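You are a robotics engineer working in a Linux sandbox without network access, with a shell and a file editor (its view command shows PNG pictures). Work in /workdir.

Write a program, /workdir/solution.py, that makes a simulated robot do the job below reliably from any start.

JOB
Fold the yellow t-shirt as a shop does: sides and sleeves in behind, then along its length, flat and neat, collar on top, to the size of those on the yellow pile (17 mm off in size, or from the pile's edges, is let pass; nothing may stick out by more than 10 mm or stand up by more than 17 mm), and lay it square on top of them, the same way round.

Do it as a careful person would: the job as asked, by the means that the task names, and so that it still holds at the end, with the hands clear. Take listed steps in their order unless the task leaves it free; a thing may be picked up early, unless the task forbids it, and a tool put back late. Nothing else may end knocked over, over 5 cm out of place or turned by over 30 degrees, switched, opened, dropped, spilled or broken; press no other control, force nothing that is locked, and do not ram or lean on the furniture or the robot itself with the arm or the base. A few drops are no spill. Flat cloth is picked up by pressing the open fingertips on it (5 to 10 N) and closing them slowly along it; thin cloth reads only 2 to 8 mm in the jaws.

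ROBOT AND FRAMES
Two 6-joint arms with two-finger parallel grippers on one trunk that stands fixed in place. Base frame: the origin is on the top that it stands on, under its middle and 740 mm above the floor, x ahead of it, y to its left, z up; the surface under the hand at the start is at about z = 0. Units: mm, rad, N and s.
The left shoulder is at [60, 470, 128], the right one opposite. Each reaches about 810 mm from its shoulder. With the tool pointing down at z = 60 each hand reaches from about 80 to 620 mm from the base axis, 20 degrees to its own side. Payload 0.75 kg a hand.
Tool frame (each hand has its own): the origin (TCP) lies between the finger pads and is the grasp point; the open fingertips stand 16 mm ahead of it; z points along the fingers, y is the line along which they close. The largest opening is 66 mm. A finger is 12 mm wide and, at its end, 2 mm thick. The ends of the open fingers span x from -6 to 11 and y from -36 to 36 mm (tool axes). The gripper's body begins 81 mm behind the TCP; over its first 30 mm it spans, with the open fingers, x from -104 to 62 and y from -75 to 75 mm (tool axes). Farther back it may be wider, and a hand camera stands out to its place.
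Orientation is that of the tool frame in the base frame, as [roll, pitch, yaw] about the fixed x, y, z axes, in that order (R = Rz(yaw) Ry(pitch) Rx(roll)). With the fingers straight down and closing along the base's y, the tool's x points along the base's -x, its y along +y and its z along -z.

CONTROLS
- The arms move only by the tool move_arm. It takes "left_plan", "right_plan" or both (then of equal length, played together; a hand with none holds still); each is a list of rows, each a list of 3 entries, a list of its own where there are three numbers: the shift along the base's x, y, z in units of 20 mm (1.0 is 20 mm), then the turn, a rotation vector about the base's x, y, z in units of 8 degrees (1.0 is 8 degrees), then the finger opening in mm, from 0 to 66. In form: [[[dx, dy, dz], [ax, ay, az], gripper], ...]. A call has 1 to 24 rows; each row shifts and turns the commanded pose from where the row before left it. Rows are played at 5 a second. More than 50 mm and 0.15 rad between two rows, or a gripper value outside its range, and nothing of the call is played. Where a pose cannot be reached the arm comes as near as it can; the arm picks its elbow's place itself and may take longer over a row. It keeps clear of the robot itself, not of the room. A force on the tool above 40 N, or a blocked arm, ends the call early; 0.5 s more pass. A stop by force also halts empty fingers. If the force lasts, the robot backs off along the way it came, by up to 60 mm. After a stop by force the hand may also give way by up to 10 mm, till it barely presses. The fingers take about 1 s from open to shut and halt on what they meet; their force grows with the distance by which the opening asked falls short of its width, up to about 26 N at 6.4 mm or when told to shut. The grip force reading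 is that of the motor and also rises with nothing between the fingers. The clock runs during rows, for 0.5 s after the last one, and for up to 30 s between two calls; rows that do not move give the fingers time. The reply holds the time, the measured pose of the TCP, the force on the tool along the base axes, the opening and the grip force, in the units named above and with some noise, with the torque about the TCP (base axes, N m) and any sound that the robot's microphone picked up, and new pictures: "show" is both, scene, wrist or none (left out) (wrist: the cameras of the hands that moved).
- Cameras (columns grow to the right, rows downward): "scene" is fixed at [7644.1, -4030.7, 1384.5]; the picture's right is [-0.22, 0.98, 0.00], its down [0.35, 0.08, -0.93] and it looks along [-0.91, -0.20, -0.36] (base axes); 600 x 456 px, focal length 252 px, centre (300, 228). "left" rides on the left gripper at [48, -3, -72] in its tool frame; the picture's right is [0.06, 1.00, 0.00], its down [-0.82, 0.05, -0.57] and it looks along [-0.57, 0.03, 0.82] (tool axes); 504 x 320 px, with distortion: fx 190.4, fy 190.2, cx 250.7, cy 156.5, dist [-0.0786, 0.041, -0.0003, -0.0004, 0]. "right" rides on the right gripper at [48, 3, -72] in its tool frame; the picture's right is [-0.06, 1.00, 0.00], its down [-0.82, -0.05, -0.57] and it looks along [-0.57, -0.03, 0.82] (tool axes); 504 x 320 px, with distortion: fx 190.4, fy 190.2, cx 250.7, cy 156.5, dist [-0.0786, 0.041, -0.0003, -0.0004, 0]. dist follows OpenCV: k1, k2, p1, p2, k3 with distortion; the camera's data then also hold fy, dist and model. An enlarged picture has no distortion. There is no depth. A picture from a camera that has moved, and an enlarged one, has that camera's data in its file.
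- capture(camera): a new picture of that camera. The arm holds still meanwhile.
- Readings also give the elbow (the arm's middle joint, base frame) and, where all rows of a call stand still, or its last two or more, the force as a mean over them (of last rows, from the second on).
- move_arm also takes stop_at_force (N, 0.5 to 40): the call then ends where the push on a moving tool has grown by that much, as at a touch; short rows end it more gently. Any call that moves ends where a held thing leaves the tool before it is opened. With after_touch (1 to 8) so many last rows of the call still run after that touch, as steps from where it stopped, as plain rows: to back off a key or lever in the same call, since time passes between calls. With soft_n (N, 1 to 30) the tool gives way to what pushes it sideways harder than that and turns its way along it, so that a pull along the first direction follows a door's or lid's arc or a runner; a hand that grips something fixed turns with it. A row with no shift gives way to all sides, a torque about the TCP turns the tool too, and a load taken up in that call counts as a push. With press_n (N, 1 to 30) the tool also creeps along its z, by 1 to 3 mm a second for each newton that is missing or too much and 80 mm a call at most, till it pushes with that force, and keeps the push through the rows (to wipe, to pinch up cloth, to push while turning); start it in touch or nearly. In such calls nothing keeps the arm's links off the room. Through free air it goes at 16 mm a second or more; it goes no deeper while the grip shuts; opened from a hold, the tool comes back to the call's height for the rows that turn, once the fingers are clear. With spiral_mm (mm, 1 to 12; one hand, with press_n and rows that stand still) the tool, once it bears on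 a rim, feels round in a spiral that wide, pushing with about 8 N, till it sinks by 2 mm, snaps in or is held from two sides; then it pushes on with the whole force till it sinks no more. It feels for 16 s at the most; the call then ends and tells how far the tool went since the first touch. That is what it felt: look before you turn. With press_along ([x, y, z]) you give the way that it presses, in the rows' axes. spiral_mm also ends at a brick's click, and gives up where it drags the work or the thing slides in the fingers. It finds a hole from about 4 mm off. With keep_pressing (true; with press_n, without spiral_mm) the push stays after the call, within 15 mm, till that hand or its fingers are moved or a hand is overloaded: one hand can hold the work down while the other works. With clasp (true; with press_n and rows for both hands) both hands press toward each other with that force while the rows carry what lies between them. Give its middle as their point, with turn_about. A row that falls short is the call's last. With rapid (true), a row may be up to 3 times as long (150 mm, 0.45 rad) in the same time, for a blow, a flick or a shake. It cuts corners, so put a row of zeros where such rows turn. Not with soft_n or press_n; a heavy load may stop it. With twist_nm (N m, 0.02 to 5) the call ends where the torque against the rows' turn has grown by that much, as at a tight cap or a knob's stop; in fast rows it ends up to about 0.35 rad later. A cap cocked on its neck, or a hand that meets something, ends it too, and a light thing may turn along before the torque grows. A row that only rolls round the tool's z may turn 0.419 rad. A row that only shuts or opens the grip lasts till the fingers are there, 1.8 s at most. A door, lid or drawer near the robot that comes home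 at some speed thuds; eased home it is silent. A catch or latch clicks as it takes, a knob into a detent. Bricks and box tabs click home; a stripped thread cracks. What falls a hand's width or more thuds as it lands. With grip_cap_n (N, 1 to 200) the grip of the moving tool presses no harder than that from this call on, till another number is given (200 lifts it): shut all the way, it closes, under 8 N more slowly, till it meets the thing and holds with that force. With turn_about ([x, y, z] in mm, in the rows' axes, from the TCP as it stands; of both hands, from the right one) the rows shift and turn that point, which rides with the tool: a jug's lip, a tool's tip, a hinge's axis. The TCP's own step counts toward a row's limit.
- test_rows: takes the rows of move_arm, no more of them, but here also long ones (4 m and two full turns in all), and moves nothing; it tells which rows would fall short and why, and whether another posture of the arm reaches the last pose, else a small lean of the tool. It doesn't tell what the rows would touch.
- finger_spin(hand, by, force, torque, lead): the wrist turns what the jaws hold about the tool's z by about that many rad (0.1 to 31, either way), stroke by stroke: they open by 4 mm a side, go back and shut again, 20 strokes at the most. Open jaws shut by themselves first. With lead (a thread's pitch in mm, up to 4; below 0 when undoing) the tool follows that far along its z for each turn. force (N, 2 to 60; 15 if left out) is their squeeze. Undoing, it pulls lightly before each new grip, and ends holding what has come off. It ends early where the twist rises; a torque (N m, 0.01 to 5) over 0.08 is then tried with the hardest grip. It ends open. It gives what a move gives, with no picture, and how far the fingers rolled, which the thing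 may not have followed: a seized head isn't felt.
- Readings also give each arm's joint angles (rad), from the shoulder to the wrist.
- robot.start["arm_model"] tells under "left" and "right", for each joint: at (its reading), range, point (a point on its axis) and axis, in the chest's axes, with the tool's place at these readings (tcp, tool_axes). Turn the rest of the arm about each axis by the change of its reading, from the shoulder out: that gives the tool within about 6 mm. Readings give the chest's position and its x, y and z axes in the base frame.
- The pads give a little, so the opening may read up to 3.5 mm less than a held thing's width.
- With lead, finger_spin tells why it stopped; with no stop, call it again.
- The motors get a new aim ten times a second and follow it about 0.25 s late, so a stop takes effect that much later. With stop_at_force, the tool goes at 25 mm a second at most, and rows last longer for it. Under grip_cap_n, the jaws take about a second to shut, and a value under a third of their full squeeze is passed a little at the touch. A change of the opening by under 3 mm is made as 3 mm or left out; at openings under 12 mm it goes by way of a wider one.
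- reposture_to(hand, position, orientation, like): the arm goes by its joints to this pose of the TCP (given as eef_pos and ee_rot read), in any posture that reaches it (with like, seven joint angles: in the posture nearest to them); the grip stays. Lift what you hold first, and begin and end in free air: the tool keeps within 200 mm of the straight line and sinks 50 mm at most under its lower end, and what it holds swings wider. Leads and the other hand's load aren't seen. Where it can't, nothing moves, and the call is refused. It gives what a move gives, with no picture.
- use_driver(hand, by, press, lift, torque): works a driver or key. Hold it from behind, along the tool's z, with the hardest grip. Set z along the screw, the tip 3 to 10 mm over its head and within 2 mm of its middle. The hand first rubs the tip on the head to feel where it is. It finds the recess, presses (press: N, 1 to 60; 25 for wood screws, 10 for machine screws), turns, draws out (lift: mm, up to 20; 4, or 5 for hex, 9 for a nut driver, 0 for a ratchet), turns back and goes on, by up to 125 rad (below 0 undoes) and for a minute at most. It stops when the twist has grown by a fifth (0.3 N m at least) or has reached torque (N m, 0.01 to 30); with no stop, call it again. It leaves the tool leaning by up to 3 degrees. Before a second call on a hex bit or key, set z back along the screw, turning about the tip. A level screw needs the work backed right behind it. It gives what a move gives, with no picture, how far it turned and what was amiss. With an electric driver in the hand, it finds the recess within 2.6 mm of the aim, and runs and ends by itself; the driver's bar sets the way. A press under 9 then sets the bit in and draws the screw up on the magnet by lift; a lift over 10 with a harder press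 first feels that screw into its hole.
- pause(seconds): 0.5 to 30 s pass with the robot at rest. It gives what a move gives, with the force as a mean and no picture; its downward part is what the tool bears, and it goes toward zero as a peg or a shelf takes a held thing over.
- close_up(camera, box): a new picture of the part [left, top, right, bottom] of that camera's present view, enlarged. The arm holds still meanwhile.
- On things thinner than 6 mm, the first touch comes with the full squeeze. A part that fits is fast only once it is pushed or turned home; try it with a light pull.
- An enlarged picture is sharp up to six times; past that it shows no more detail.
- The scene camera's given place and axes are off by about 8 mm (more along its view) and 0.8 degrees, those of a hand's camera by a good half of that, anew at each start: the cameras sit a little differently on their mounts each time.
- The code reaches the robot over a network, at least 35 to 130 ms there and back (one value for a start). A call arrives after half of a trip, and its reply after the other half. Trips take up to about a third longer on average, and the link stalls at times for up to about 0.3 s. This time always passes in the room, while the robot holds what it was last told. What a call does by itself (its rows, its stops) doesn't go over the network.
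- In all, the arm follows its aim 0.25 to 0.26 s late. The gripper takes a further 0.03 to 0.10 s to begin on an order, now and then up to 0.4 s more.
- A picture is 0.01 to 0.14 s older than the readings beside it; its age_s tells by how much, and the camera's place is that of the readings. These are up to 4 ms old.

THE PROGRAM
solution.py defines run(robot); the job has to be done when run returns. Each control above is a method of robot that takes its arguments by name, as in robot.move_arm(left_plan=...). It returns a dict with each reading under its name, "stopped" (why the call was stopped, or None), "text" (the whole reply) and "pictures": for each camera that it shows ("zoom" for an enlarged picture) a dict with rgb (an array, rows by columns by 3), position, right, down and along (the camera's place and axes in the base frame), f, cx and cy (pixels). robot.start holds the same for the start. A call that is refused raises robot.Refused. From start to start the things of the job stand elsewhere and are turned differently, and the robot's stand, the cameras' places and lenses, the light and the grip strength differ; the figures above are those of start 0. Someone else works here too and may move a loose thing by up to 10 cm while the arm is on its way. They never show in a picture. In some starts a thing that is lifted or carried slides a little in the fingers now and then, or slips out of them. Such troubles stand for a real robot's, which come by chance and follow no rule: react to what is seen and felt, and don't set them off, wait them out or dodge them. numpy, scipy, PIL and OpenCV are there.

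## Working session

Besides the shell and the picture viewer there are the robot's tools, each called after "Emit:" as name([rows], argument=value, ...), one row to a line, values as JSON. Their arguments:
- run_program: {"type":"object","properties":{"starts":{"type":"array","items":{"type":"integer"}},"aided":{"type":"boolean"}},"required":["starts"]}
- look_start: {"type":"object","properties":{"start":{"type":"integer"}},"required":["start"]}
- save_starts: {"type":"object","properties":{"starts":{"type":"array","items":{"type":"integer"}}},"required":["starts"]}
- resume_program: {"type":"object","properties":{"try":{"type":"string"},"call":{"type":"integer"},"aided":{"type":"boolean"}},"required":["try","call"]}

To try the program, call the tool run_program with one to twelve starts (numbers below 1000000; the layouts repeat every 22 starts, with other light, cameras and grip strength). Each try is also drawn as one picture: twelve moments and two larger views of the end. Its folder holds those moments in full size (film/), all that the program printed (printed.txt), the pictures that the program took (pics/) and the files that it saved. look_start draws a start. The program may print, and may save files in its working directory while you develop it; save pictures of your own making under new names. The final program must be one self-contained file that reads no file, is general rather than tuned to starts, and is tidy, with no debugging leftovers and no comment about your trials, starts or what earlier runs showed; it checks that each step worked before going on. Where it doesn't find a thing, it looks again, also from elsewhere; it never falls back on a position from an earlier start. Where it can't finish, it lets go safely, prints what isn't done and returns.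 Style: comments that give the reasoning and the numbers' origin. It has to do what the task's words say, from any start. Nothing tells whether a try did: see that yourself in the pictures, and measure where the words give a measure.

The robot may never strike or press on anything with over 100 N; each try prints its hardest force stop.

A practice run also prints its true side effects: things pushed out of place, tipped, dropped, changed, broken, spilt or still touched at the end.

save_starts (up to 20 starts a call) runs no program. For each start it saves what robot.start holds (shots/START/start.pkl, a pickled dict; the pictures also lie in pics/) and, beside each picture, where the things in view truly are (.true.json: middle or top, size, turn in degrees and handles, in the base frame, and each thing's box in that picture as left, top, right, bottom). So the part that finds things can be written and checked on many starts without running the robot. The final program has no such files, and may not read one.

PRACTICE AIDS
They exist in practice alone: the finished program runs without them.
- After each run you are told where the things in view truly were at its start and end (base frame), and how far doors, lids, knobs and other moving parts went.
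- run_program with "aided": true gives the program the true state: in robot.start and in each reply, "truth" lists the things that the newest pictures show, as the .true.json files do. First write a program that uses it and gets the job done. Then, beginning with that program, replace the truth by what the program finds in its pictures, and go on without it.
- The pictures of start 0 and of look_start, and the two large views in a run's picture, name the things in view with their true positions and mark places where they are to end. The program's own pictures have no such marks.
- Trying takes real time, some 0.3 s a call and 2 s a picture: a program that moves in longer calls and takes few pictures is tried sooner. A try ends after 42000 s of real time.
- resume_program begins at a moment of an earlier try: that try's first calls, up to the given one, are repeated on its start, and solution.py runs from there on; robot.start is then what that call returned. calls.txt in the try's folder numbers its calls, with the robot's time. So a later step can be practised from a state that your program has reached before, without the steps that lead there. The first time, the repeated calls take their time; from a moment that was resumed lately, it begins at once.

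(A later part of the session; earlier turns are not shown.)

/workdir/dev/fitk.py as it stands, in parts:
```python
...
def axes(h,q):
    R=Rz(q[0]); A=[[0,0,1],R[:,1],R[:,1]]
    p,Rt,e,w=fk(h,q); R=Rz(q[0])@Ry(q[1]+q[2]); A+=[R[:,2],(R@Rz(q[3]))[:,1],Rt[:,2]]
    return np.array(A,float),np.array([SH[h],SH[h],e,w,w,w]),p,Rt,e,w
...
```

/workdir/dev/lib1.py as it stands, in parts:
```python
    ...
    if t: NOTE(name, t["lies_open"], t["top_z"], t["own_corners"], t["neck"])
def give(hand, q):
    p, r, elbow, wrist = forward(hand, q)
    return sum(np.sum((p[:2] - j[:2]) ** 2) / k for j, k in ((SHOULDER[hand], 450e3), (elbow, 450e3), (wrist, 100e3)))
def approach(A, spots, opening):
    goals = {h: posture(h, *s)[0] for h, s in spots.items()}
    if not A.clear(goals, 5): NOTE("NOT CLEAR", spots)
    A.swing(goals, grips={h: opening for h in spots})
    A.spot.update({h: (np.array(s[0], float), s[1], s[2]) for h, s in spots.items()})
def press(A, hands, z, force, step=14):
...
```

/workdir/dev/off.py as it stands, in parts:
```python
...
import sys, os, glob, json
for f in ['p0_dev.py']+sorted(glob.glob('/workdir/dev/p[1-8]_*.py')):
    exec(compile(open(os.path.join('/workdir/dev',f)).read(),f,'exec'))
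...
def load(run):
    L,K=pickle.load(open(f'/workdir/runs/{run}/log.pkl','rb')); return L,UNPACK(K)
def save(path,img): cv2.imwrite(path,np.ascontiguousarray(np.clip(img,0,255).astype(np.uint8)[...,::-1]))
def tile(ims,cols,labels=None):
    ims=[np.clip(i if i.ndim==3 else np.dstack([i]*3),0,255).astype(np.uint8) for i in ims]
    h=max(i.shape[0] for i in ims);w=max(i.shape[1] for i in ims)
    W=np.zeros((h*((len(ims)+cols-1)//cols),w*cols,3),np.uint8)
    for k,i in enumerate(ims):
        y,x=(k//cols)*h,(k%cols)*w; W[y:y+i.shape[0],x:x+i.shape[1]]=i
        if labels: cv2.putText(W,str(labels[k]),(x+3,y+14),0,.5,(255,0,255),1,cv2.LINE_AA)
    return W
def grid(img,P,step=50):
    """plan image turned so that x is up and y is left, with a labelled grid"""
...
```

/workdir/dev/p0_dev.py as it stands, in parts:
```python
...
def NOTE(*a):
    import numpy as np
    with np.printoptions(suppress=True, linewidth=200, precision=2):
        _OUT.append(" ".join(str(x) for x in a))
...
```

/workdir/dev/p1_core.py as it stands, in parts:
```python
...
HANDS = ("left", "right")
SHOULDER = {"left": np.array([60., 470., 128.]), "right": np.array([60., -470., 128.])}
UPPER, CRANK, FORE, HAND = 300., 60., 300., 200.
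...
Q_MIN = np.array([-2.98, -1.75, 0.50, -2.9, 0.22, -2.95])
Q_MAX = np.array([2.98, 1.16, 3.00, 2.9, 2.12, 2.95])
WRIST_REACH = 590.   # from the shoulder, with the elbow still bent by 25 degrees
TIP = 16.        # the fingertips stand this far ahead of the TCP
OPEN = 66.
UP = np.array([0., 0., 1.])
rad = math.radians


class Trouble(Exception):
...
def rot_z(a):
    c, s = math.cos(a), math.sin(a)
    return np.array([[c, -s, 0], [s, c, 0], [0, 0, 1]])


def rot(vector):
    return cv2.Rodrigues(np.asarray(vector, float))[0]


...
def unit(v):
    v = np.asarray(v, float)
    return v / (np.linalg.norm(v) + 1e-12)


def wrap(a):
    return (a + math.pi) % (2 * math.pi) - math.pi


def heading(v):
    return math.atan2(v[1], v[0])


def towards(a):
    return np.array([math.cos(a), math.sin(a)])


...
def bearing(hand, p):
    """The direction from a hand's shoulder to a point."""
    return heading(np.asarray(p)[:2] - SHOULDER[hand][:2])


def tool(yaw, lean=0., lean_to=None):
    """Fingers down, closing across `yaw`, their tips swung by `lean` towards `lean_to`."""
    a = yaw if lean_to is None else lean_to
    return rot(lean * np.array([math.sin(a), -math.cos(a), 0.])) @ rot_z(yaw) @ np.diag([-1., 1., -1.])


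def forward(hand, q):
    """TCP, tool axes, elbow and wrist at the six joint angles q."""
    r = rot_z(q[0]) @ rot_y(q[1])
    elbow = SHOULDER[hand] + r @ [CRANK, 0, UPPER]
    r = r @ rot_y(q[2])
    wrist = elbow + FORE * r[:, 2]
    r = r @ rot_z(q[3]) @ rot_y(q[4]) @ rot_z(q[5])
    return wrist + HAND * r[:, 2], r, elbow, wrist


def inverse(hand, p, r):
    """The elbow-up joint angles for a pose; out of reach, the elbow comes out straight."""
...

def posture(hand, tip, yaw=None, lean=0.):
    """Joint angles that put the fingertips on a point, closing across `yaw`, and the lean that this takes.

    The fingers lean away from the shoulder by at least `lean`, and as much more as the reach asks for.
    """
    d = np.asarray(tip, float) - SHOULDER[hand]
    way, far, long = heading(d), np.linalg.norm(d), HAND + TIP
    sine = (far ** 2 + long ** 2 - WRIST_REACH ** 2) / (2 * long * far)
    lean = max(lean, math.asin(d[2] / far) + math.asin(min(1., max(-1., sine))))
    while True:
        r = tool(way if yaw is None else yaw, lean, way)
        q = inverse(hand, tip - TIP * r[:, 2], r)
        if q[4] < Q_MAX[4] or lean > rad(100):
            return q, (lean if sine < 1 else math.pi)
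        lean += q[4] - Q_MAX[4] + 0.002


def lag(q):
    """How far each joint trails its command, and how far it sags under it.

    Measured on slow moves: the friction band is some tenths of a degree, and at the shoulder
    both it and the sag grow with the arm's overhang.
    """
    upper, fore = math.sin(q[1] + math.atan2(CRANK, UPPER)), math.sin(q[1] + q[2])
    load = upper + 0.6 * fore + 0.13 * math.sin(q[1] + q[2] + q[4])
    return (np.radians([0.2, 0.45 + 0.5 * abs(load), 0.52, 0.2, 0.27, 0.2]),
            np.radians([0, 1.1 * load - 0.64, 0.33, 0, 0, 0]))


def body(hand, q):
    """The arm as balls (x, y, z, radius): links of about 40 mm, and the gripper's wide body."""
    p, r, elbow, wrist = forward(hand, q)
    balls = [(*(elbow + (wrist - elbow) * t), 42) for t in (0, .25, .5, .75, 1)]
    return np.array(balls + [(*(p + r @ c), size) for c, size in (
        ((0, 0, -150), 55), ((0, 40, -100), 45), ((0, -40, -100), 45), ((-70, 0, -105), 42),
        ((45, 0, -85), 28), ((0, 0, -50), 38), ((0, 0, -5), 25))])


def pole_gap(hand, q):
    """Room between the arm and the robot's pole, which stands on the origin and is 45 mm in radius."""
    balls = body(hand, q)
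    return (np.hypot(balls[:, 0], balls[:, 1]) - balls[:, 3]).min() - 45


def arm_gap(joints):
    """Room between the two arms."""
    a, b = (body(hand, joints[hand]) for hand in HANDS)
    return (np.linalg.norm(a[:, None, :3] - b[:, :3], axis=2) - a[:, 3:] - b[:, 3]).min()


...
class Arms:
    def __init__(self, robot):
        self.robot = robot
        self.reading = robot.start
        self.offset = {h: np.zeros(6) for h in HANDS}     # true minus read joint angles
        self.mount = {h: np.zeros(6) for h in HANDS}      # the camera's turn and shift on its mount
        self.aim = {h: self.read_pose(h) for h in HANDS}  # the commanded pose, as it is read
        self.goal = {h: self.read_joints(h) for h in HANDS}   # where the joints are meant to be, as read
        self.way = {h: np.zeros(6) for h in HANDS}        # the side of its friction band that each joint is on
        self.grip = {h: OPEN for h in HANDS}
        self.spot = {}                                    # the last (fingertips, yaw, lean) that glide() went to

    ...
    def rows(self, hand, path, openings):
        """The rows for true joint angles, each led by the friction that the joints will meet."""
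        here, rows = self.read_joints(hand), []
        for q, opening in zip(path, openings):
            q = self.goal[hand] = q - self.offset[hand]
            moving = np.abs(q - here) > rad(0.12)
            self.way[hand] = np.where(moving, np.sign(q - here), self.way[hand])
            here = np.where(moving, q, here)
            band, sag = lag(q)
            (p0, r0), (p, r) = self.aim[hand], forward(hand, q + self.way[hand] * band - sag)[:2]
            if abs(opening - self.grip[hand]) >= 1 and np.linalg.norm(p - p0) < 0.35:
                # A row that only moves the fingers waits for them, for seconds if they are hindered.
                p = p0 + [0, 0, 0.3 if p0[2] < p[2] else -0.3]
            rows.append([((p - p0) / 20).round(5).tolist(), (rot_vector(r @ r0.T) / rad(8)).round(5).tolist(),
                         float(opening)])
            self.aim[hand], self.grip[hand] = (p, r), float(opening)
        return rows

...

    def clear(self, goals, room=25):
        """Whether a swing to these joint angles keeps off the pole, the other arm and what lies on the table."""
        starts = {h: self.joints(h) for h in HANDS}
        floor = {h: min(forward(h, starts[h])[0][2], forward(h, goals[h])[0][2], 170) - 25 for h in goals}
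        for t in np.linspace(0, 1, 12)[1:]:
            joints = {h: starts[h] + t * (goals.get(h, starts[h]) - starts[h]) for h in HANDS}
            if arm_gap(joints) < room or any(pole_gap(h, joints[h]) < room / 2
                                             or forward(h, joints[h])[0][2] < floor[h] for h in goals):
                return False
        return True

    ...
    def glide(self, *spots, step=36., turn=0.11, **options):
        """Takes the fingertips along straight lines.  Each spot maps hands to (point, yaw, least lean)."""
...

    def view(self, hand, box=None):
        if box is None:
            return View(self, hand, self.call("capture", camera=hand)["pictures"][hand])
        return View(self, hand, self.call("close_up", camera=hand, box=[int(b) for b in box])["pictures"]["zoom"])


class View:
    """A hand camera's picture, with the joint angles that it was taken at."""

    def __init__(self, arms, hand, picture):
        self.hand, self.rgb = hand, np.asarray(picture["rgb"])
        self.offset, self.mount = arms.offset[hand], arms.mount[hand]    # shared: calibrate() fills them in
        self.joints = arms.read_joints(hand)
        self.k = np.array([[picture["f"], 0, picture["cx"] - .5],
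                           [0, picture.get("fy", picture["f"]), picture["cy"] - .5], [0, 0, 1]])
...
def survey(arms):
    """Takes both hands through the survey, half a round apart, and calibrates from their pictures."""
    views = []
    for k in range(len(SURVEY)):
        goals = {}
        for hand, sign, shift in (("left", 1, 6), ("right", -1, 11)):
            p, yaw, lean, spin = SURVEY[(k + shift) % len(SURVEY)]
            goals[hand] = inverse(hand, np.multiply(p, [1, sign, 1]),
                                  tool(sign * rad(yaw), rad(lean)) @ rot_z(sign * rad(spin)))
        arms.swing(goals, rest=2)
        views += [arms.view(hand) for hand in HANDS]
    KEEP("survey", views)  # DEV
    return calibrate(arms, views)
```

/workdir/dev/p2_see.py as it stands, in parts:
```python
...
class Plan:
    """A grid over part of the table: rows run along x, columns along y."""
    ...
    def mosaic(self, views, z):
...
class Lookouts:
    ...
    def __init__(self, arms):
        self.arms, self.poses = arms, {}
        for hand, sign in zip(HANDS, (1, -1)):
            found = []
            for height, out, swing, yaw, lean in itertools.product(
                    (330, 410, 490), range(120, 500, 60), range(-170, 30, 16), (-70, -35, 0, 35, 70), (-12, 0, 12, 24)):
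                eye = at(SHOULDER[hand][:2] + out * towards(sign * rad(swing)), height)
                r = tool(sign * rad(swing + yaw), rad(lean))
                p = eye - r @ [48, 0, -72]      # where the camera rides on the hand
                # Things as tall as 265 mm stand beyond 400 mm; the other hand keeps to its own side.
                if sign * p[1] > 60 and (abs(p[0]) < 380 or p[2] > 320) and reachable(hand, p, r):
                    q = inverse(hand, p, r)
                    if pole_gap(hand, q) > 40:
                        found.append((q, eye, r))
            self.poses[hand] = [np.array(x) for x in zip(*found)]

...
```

View /tmp/a.png

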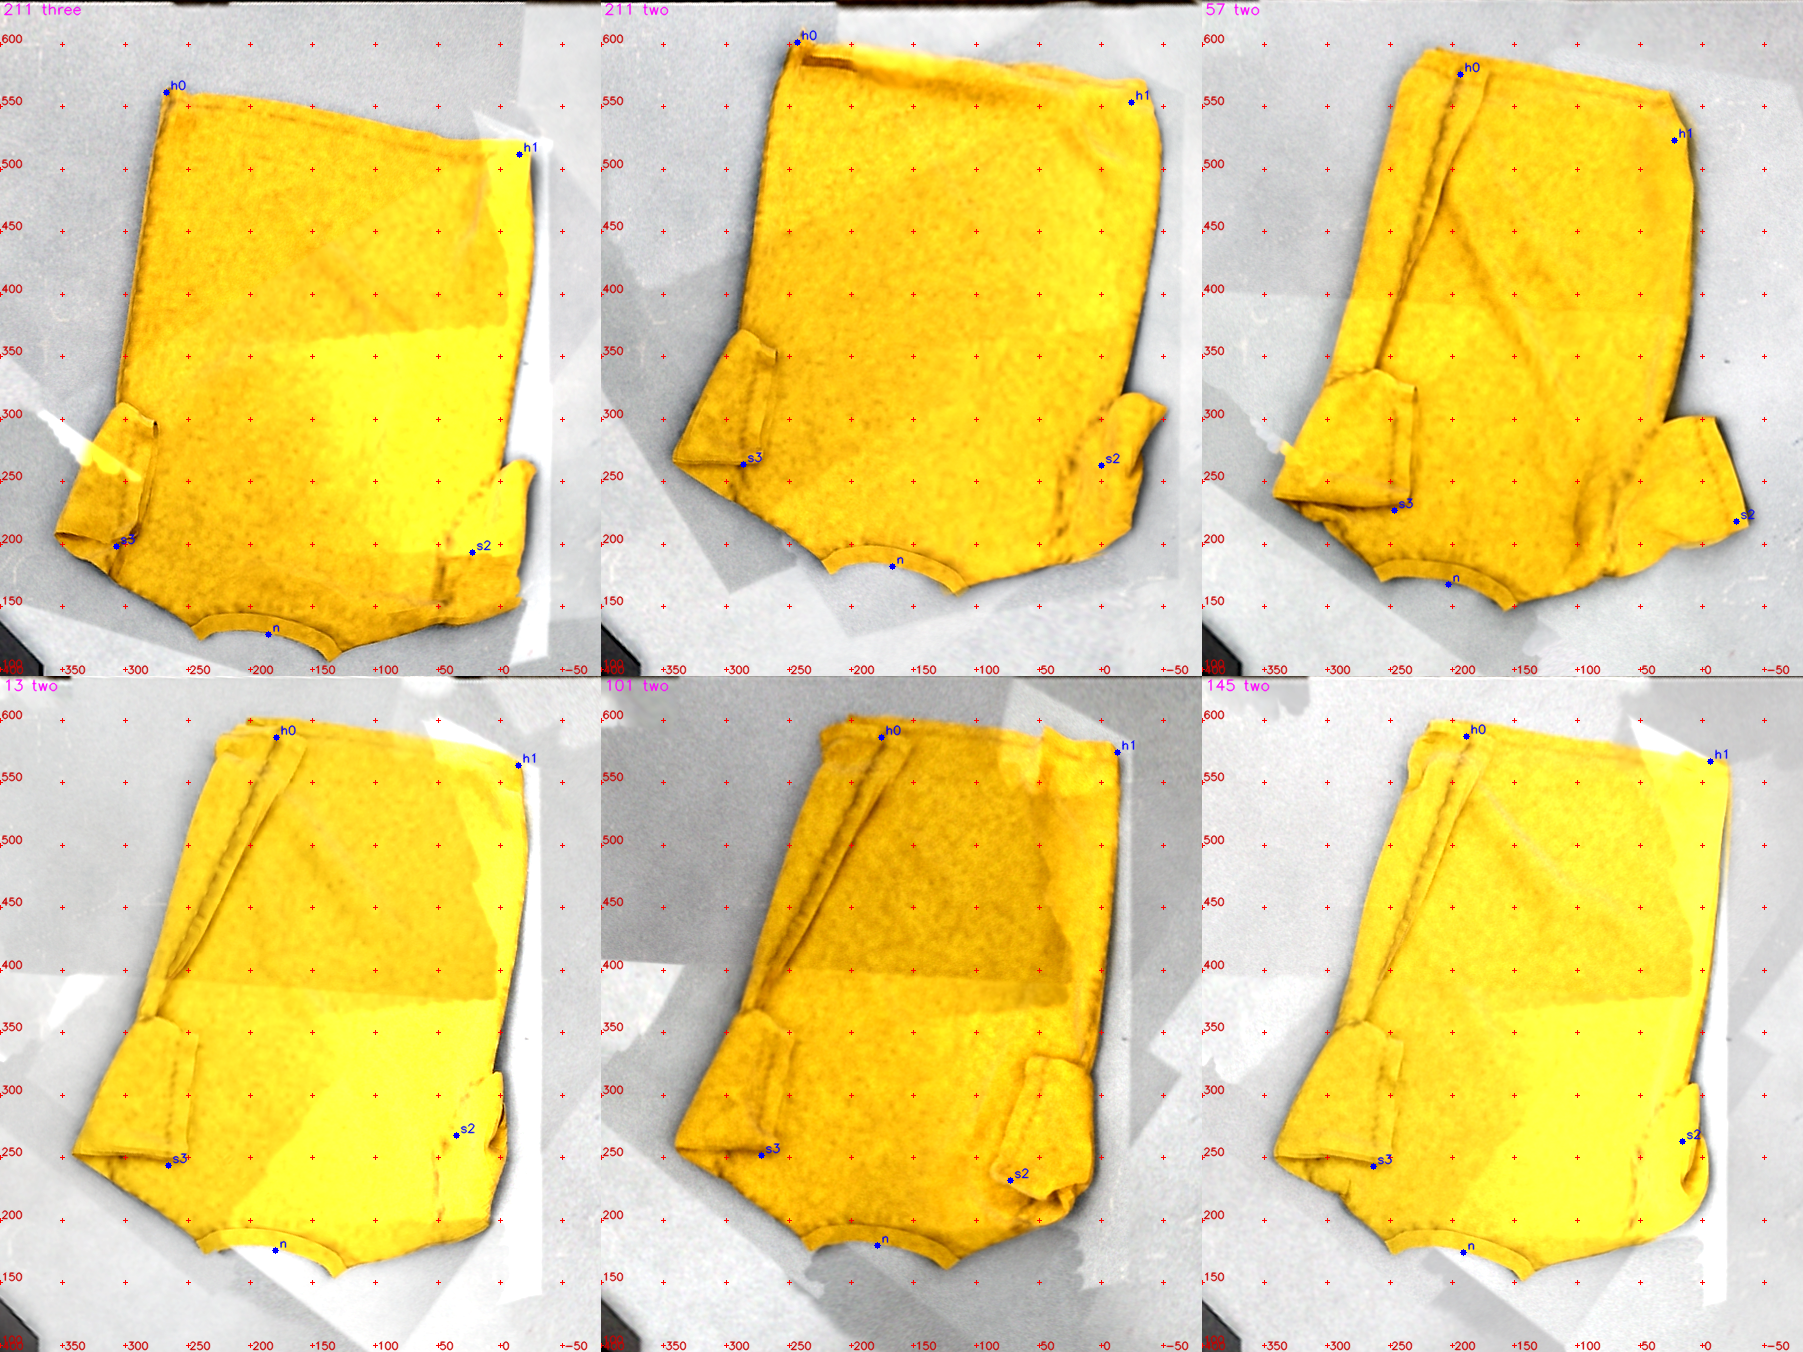

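```bash
cd /workdir/dev; cat t6.py; cat > t6.py <<'E'
from off import *
ims=[];lab=[]
for s in range(22):
    L,K=load(f'{"012" if s<11 else "013"}_start{s}')
    P=Plan((230,20),np.array([520,560]),3.6)
    m=P.mosaic(K['scan'],0)[0]
    ims.append(grid(m,P,200)); lab.append(f'{s}')
save('/tmp/a.png',tile(ims,6,lab))
E
python3 t6.py
```

```text
from off import *
ims=[]
for s in range(22):
    L,K=load(f'{"012" if s<11 else "013"}_start{s}')
    P=Plan((100,50),np.array([760,700]),4.5)
    m,ok=P.mosaic(K['scan'],0)
    ims.append(grid(m,P,200))
save('/tmp/a.png',tile(ims,6,range(22)))
```

View /tmp/a.png

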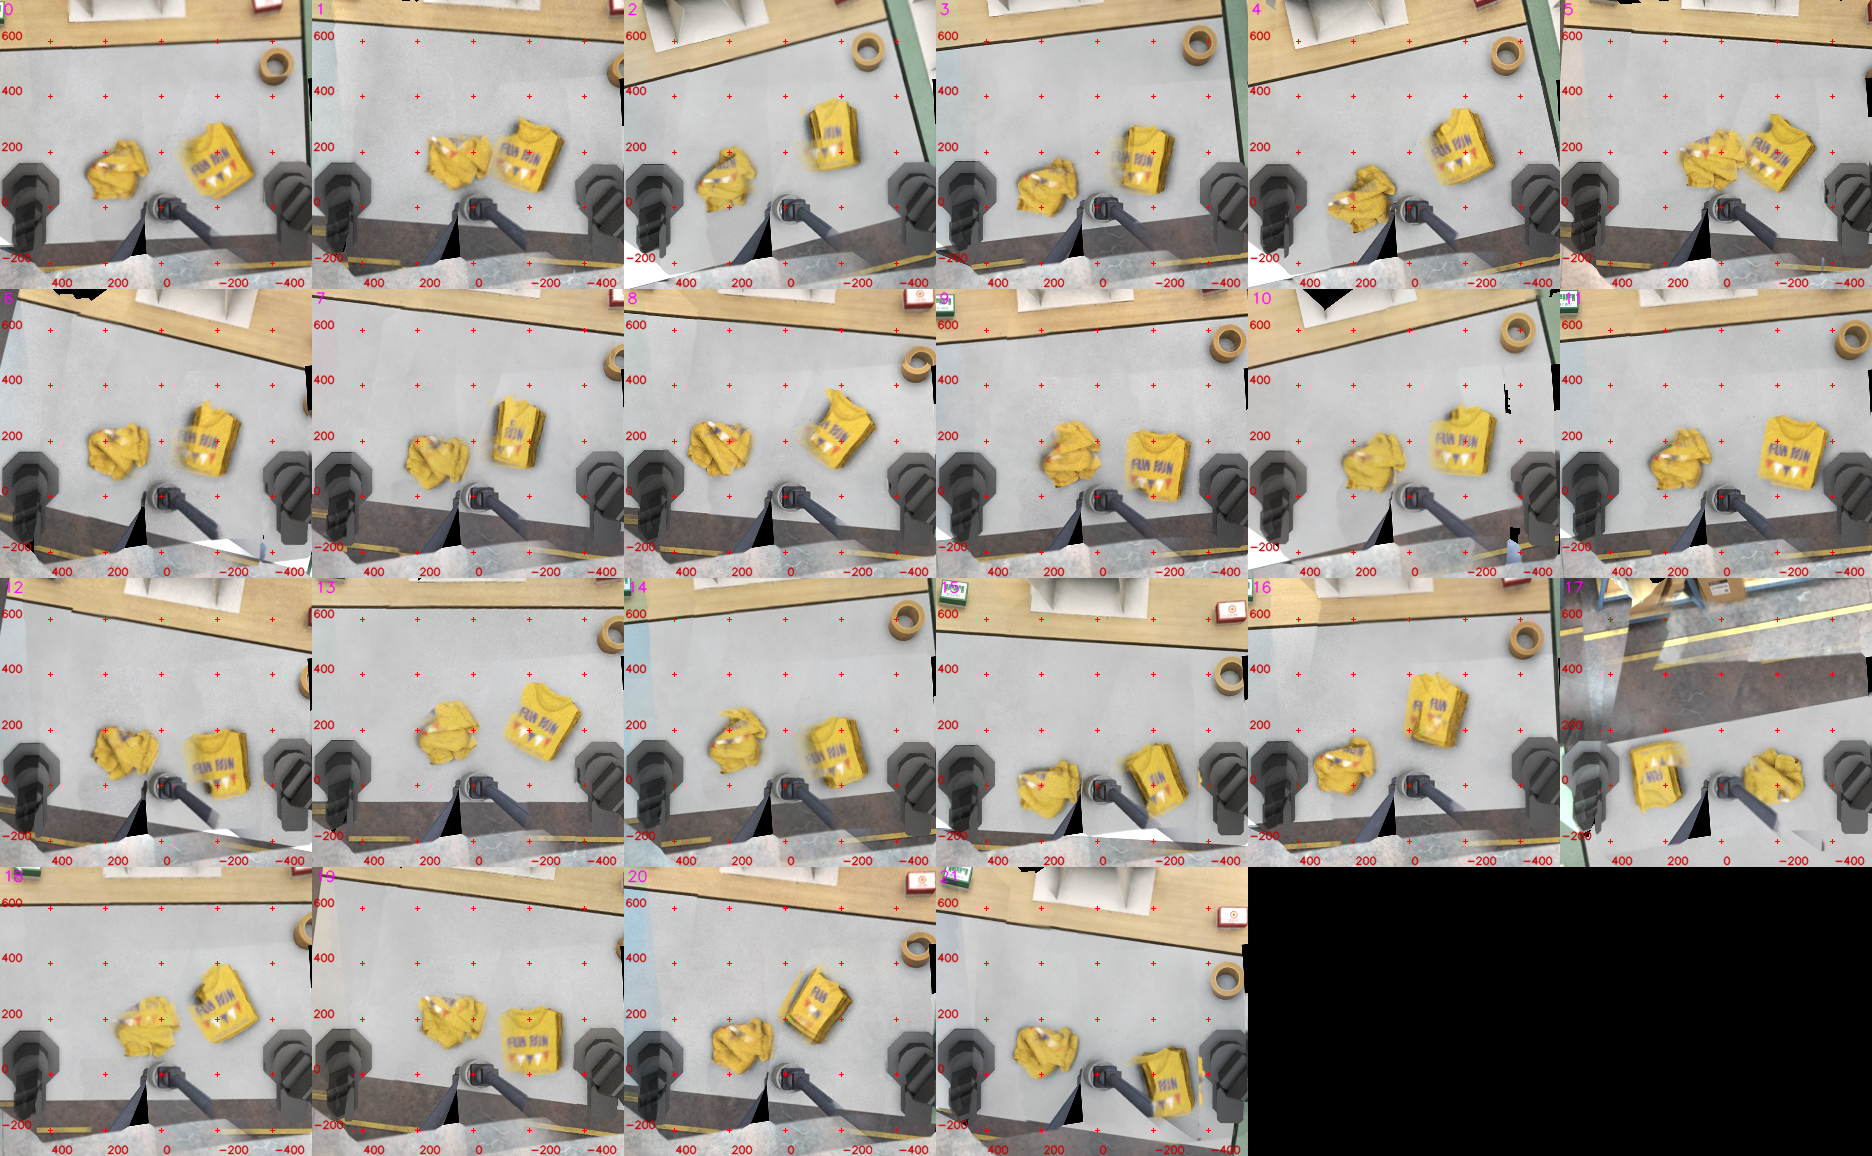

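```bash
cd /workdir/dev; mkdir -p old; cp p1_core.py p2_see.py lib1.py old/; python3 - <<'E'
s=open('p1_core.py').read()
a=s.index('def tool('); b=s.index('def forward(')
s=s[:a]+'''def tool(yaw, lean=(0., 0.)):
    """Fingers down and closing across `yaw`; then their tips are swung the way of `lean`, by its length."""
    return rot([lean[1], -lean[0], 0.]) @ rot_z(yaw) @ np.diag([-1., 1., -1.])


def make_spot(xy, z, yaw, lean=(0., 0.)):
    """A spot is a place for the fingertips together with the tool's yaw and lean."""
    return np.array([xy[0], xy[1], z, yaw, lean[0], lean[1]], float)


def shifted(spot, xy=(0., 0.), z=0.):
    return spot + [xy[0], xy[1], z, 0, 0, 0]


'''+s[b:]
a=s.index('def posture('); b=s.index('def lag(')
s=s[:a]+'''def posture(hand, spot):
    """Joint angles for a spot.  Where the reach asks for it, the fingers lean farther from the shoulder."""
    tip, lean, away = spot[:3], spot[4:], towards(bearing(hand, spot))
    for _ in range(25):
        r = tool(spot[3], lean)
        q = inverse(hand, tip - TIP * r[:, 2], r)
        stretch = np.linalg.norm(tip - (HAND + TIP) * r[:, 2] - SHOULDER[hand])
        lack = max((stretch - WRIST_REACH) / (HAND + TIP), q[4] - Q_MAX[4] + 0.01)
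        if lack < 0.002 or lean @ away > rad(100):
            break
        lean = lean + 1.2 * lack * away
    return q


def angle_between(r0, r1):
    return math.acos(max(-1., min(1., (np.trace(r1 @ r0.T) - 1) / 2)))


'''+s[b:]
s=s.replace('''def body(hand, q):''','''def give(hand, q):
    """How far the fingertips stay behind a downward command for each newton (mm), from the joints' stiffness."""
    p, _, elbow, wrist = forward(hand, q)
    return sum(np.sum((p[:2] - joint[:2]) ** 2) / stiffness
               for joint, stiffness in ((SHOULDER[hand], 450e3), (elbow, 450e3), (wrist, 100e3)))


def body(hand, q):''')
s=s.replace("# the last (fingertips, yaw, lean) that glide() went to","# the last spot that each hand was sent to")
a=s.index("            if abs(opening - self.grip[hand]) >= 1"); b=s.index("            rows.append(")
s=s[:a]+'''            if opening > 0 and opening != self.grip[hand] and np.linalg.norm(p - p0) < 1.2:
                # A row that only moves the fingers would wait for them, for seconds if they are hindered.
                p = p0 + [0, 0, 1.2 if p0[2] < p[2] else -1.2]
'''+s[b:]
a=s.index("    def clear("); b=s.index("    def view(")
s=s[:a]+'''    def clear(self, goals, starts=None):
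        """Whether a swing to these joint angles keeps off the pole, the other arm and what lies on the table."""
        starts = starts or {h: self.joints(h) for h in HANDS}
        ends = {**starts, **goals}
        # The way may be as tight as its ends are, but no tighter.
        floor = {h: min(forward(h, starts[h])[0][2], forward(h, ends[h])[0][2], 190) - 12 for h in goals}
        pole = {h: min(pole_gap(h, starts[h]), pole_gap(h, ends[h]), 30) - 4 for h in goals}
        apart = max(min(arm_gap(starts), arm_gap(ends), 70) - 4, 10)
        for t in np.linspace(0, 1, 16)[1:]:
            joints = {h: starts[h] + t * (ends[h] - starts[h]) for h in HANDS}
            if arm_gap(joints) < apart or any(pole_gap(h, joints[h]) < pole[h] or self.intrusion(h, joints[h]) > 25
                                              or forward(h, joints[h])[0][2] < floor[h] for h in goals):
                return False
        return True

    def intrusion(self, hand, q):
        """How deep the gripper's body, the wrist or the forearm would dip into what stands about."""
        p, r, elbow, wrist = forward(hand, q)
        points = np.vstack([p + SHELL @ r.T, wrist - 50 * UP, (wrist + elbow) / 2 - 50 * UP])
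        return max(0., (self.skyline(points) - points[:, 2]).max())

    def swing(self, goals, rest=0, **options):
        """Goes to true joint angles along a straight line in joint space, in rapid rows of even length."""
        curves = {h: np.linspace(self.joints(h), q, 24) for h, q in goals.items()}
        spans = []
        for hand, curve in curves.items():
            poses = [forward(hand, q)[:2] for q in curve]
            spans.append([max(np.linalg.norm(b[0] - a[0]) / 100, angle_between(a[1], b[1]) / 0.33)
                          for a, b in zip(poses, poses[1:])])
        done = np.r_[0, np.cumsum(np.max(spans, axis=0) + 1e-9)]
        marks = np.r_[np.linspace(0, done[-1], math.ceil(done[-1]) + 1)[1:], [done[-1]] * rest]
        return self.play({h: np.stack([np.interp(marks, done, joint) for joint in c.T], 1)
                          for h, c in curves.items()}, **options)

    def travel(self, goals, **options):
        """A swing, if need be by way of the drawn-in posture, in which an arm can turn freely about its waist."""
        here = {h: self.joints(h) for h in HANDS}
        drawn = {h: np.r_[here[h][0], DRAWN_IN] for h in HANDS}
        turned = {h: np.r_[goals.get(h, here[h])[0], DRAWN_IN] for h in HANDS}
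        routes = [[goals]]
        for hand in HANDS:
            routes += [[{hand: goals[hand]}, goals]] * (hand in goals) + [[{hand: drawn[hand]}, goals]]
        routes += [[drawn, goals], [drawn, turned, goals]]
        for route in routes:
            stands = list(itertools.accumulate(route, lambda a, b: {**a, **b}, initial=here))
            if all(self.clear(leg, stand) for leg, stand in zip(route, stands)):
                break
        else:
            NOTE("NO CLEAR ROUTE", goals)  # DEV
        for leg in route[:-1]:
            self.swing(leg)
        return self.swing(goals, **options)

'''+s[b:]
s=s.replace('''class View:''','''class Move:
    """Straight ways for the fingertips of one or both hands, strung together and then played at once."""

    def __init__(self, arms, hands):
        self.arms = arms
        self.paths, self.grips = {h: [] for h in hands}, {h: [] for h in hands}

    def to(self, spots=None, step=36., grip=None, rows=1):
        """Adds rows of at most `step` mm, over which the opening changes evenly to `grip`."""
        starts, ends = {h: self.arms.spot[h] for h in self.paths}, {}
        for hand, start in starts.items():
            end = ends[hand] = np.array((spots or {}).get(hand, start))
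            end[3] = start[3] + wrap(end[3] - start[3])
            turn = angle_between(*(forward(hand, posture(hand, s))[1] for s in (start, end)))
            rows = max(rows, math.ceil(np.linalg.norm(end[:3] - start[:3]) / step), math.ceil(turn / step * 300))
        for hand, start in starts.items():
            opening = (self.grips[hand] or [self.arms.grip[hand]])[-1]
            self.paths[hand] += [posture(hand, s) for s in np.linspace(start, ends[hand], rows + 1)[1:]]
            self.grips[hand] += list(np.linspace(opening, opening if grip is None else grip, rows + 1)[1:])
            self.arms.spot[hand] = ends[hand]
        return self

    def play(self, **options):
        arms = self.arms
        CHECK(arms, self.paths)  # DEV
        if arms.play(self.paths, self.grips, **options):
            return True
        for hand in self.paths:
            # Stopped on the way: go on from where the hand is.
            r = forward(hand, arms.joints(hand))[1]
            lean = unit(r[:2, 2]) * math.acos(max(-1., min(1., -r[2, 2])))
            tip = arms.tip(hand)
            arms.spot[hand] = make_spot(tip, tip[2], heading((tool(0, lean).T @ r)[:2, 0] * [1, -1]), lean)
        return False


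class View:''')
s=s.replace('''        self.spot = {} ''','''        self.skyline = lambda points: np.zeros(len(points))   # heights to keep above, once the table is known
        self.spot = {} ''')
s=s.replace('''OPEN = 66.
''','''OPEN = 66.
# The outline of the gripper's body where it begins, in the tool's axes.
SHELL = np.array([(x, y, -81.) for x in (-104, -20, 62) for y in (-75, 0, 75)])
DRAWN_IN = np.array([-0.55, 1.45, 0., 2.0, 0.])    # all joints but the waist: hand near, high and pointing down
''')
s=s.replace("tool(sign * rad(yaw), rad(lean)) @","tool(sign * rad(yaw), rad(lean) * towards(sign * rad(yaw))) @")
open('p1_core.py','w').write(s)
s=open('p2_see.py').read()
s=s.replace("r = tool(sign * rad(swing + yaw), rad(lean))","r = tool(sign * rad(swing + yaw), rad(lean) * towards(sign * rad(swing + yaw)))")
open('p2_see.py','w').write(s)
open('p0_dev.py','a').write('''def CHECK(arms, paths):
    import numpy as np
    n = len(next(iter(paths.values())))
    J = [{h: paths[h][i] if h in paths else arms.joints(h) for h in HANDS} for i in range(n)]
    g = min(arm_gap(j) for j in J); p = min(pole_gap(h, j[h]) for j in J for h in paths); t = max(arms.intrusion(h, j[h]) for j in J for h in paths)
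    m = min(min((j[h] - Q_MIN).min(), (Q_MAX - j[h]).min()) for j in J for h in paths)
    if g < 15 or p < 8 or t > 5 or m < -.03: NOTE(f"TIGHT arms {g:.0f} pole {p:.0f} intrusion {t:.0f} joints {m:.2f}")
''')
E
python3 - <<'E'
import sys; sys.path.insert(0,'/workdir/dev')
from off import *
print(forward('left',np.r_[0,DRAWN_IN]))
for yaw in (.3,-2.):
  lean=np.array([.3,-.4]); r=tool(yaw,lean); l=unit(r[:2, 2]) * math.acos(-r[2, 2]); print(l,heading((tool(0, l).T @ r)[:2, 0] * [1, -1]))
for s in ([540,40,0],[560,60,0],[125,100,445],[300,100,445]):
    sp=make_spot(s,s[2],.5); q=posture('right',sp); p,r,e,w=forward('right',q); print(p+16*r[:,2],np.degrees(np.arccos(-r[2,2])),q,pole_gap('right',q))
E
```

```text
(array([237.19, 470.  , 407.41]), array([[-0.97,  0.  ,  0.24],
       [ 0.  ,  1.  ,  0.  ],
       [-0.24,  0.  , -0.97]]), array([-45.65, 470.  , 415.12]), array([189.34, 470.  , 601.6 ]))
[ 0.3 -0.4] 0.30000000000000004
[ 0.3 -0.4] -2.0
[540.  40.   0.] 36.88065969761805 [ 0.82  0.96  0.87 -0.    0.67  0.32] 279.38181302819515
[560.  60.  -0.] 45.81233712526919 [0.81 1.01 0.85 0.   0.48 0.31] 279.4541741029547
[125. 100. 445.] 61.459214615778414 [1.46 0.2  0.9  0.   0.97 0.96] 3.873659542187184
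[300. 100. 445.] 72.08096134227924 [ 1.17  0.25  0.95 -0.    0.68  0.67] 141.95928902991662
```

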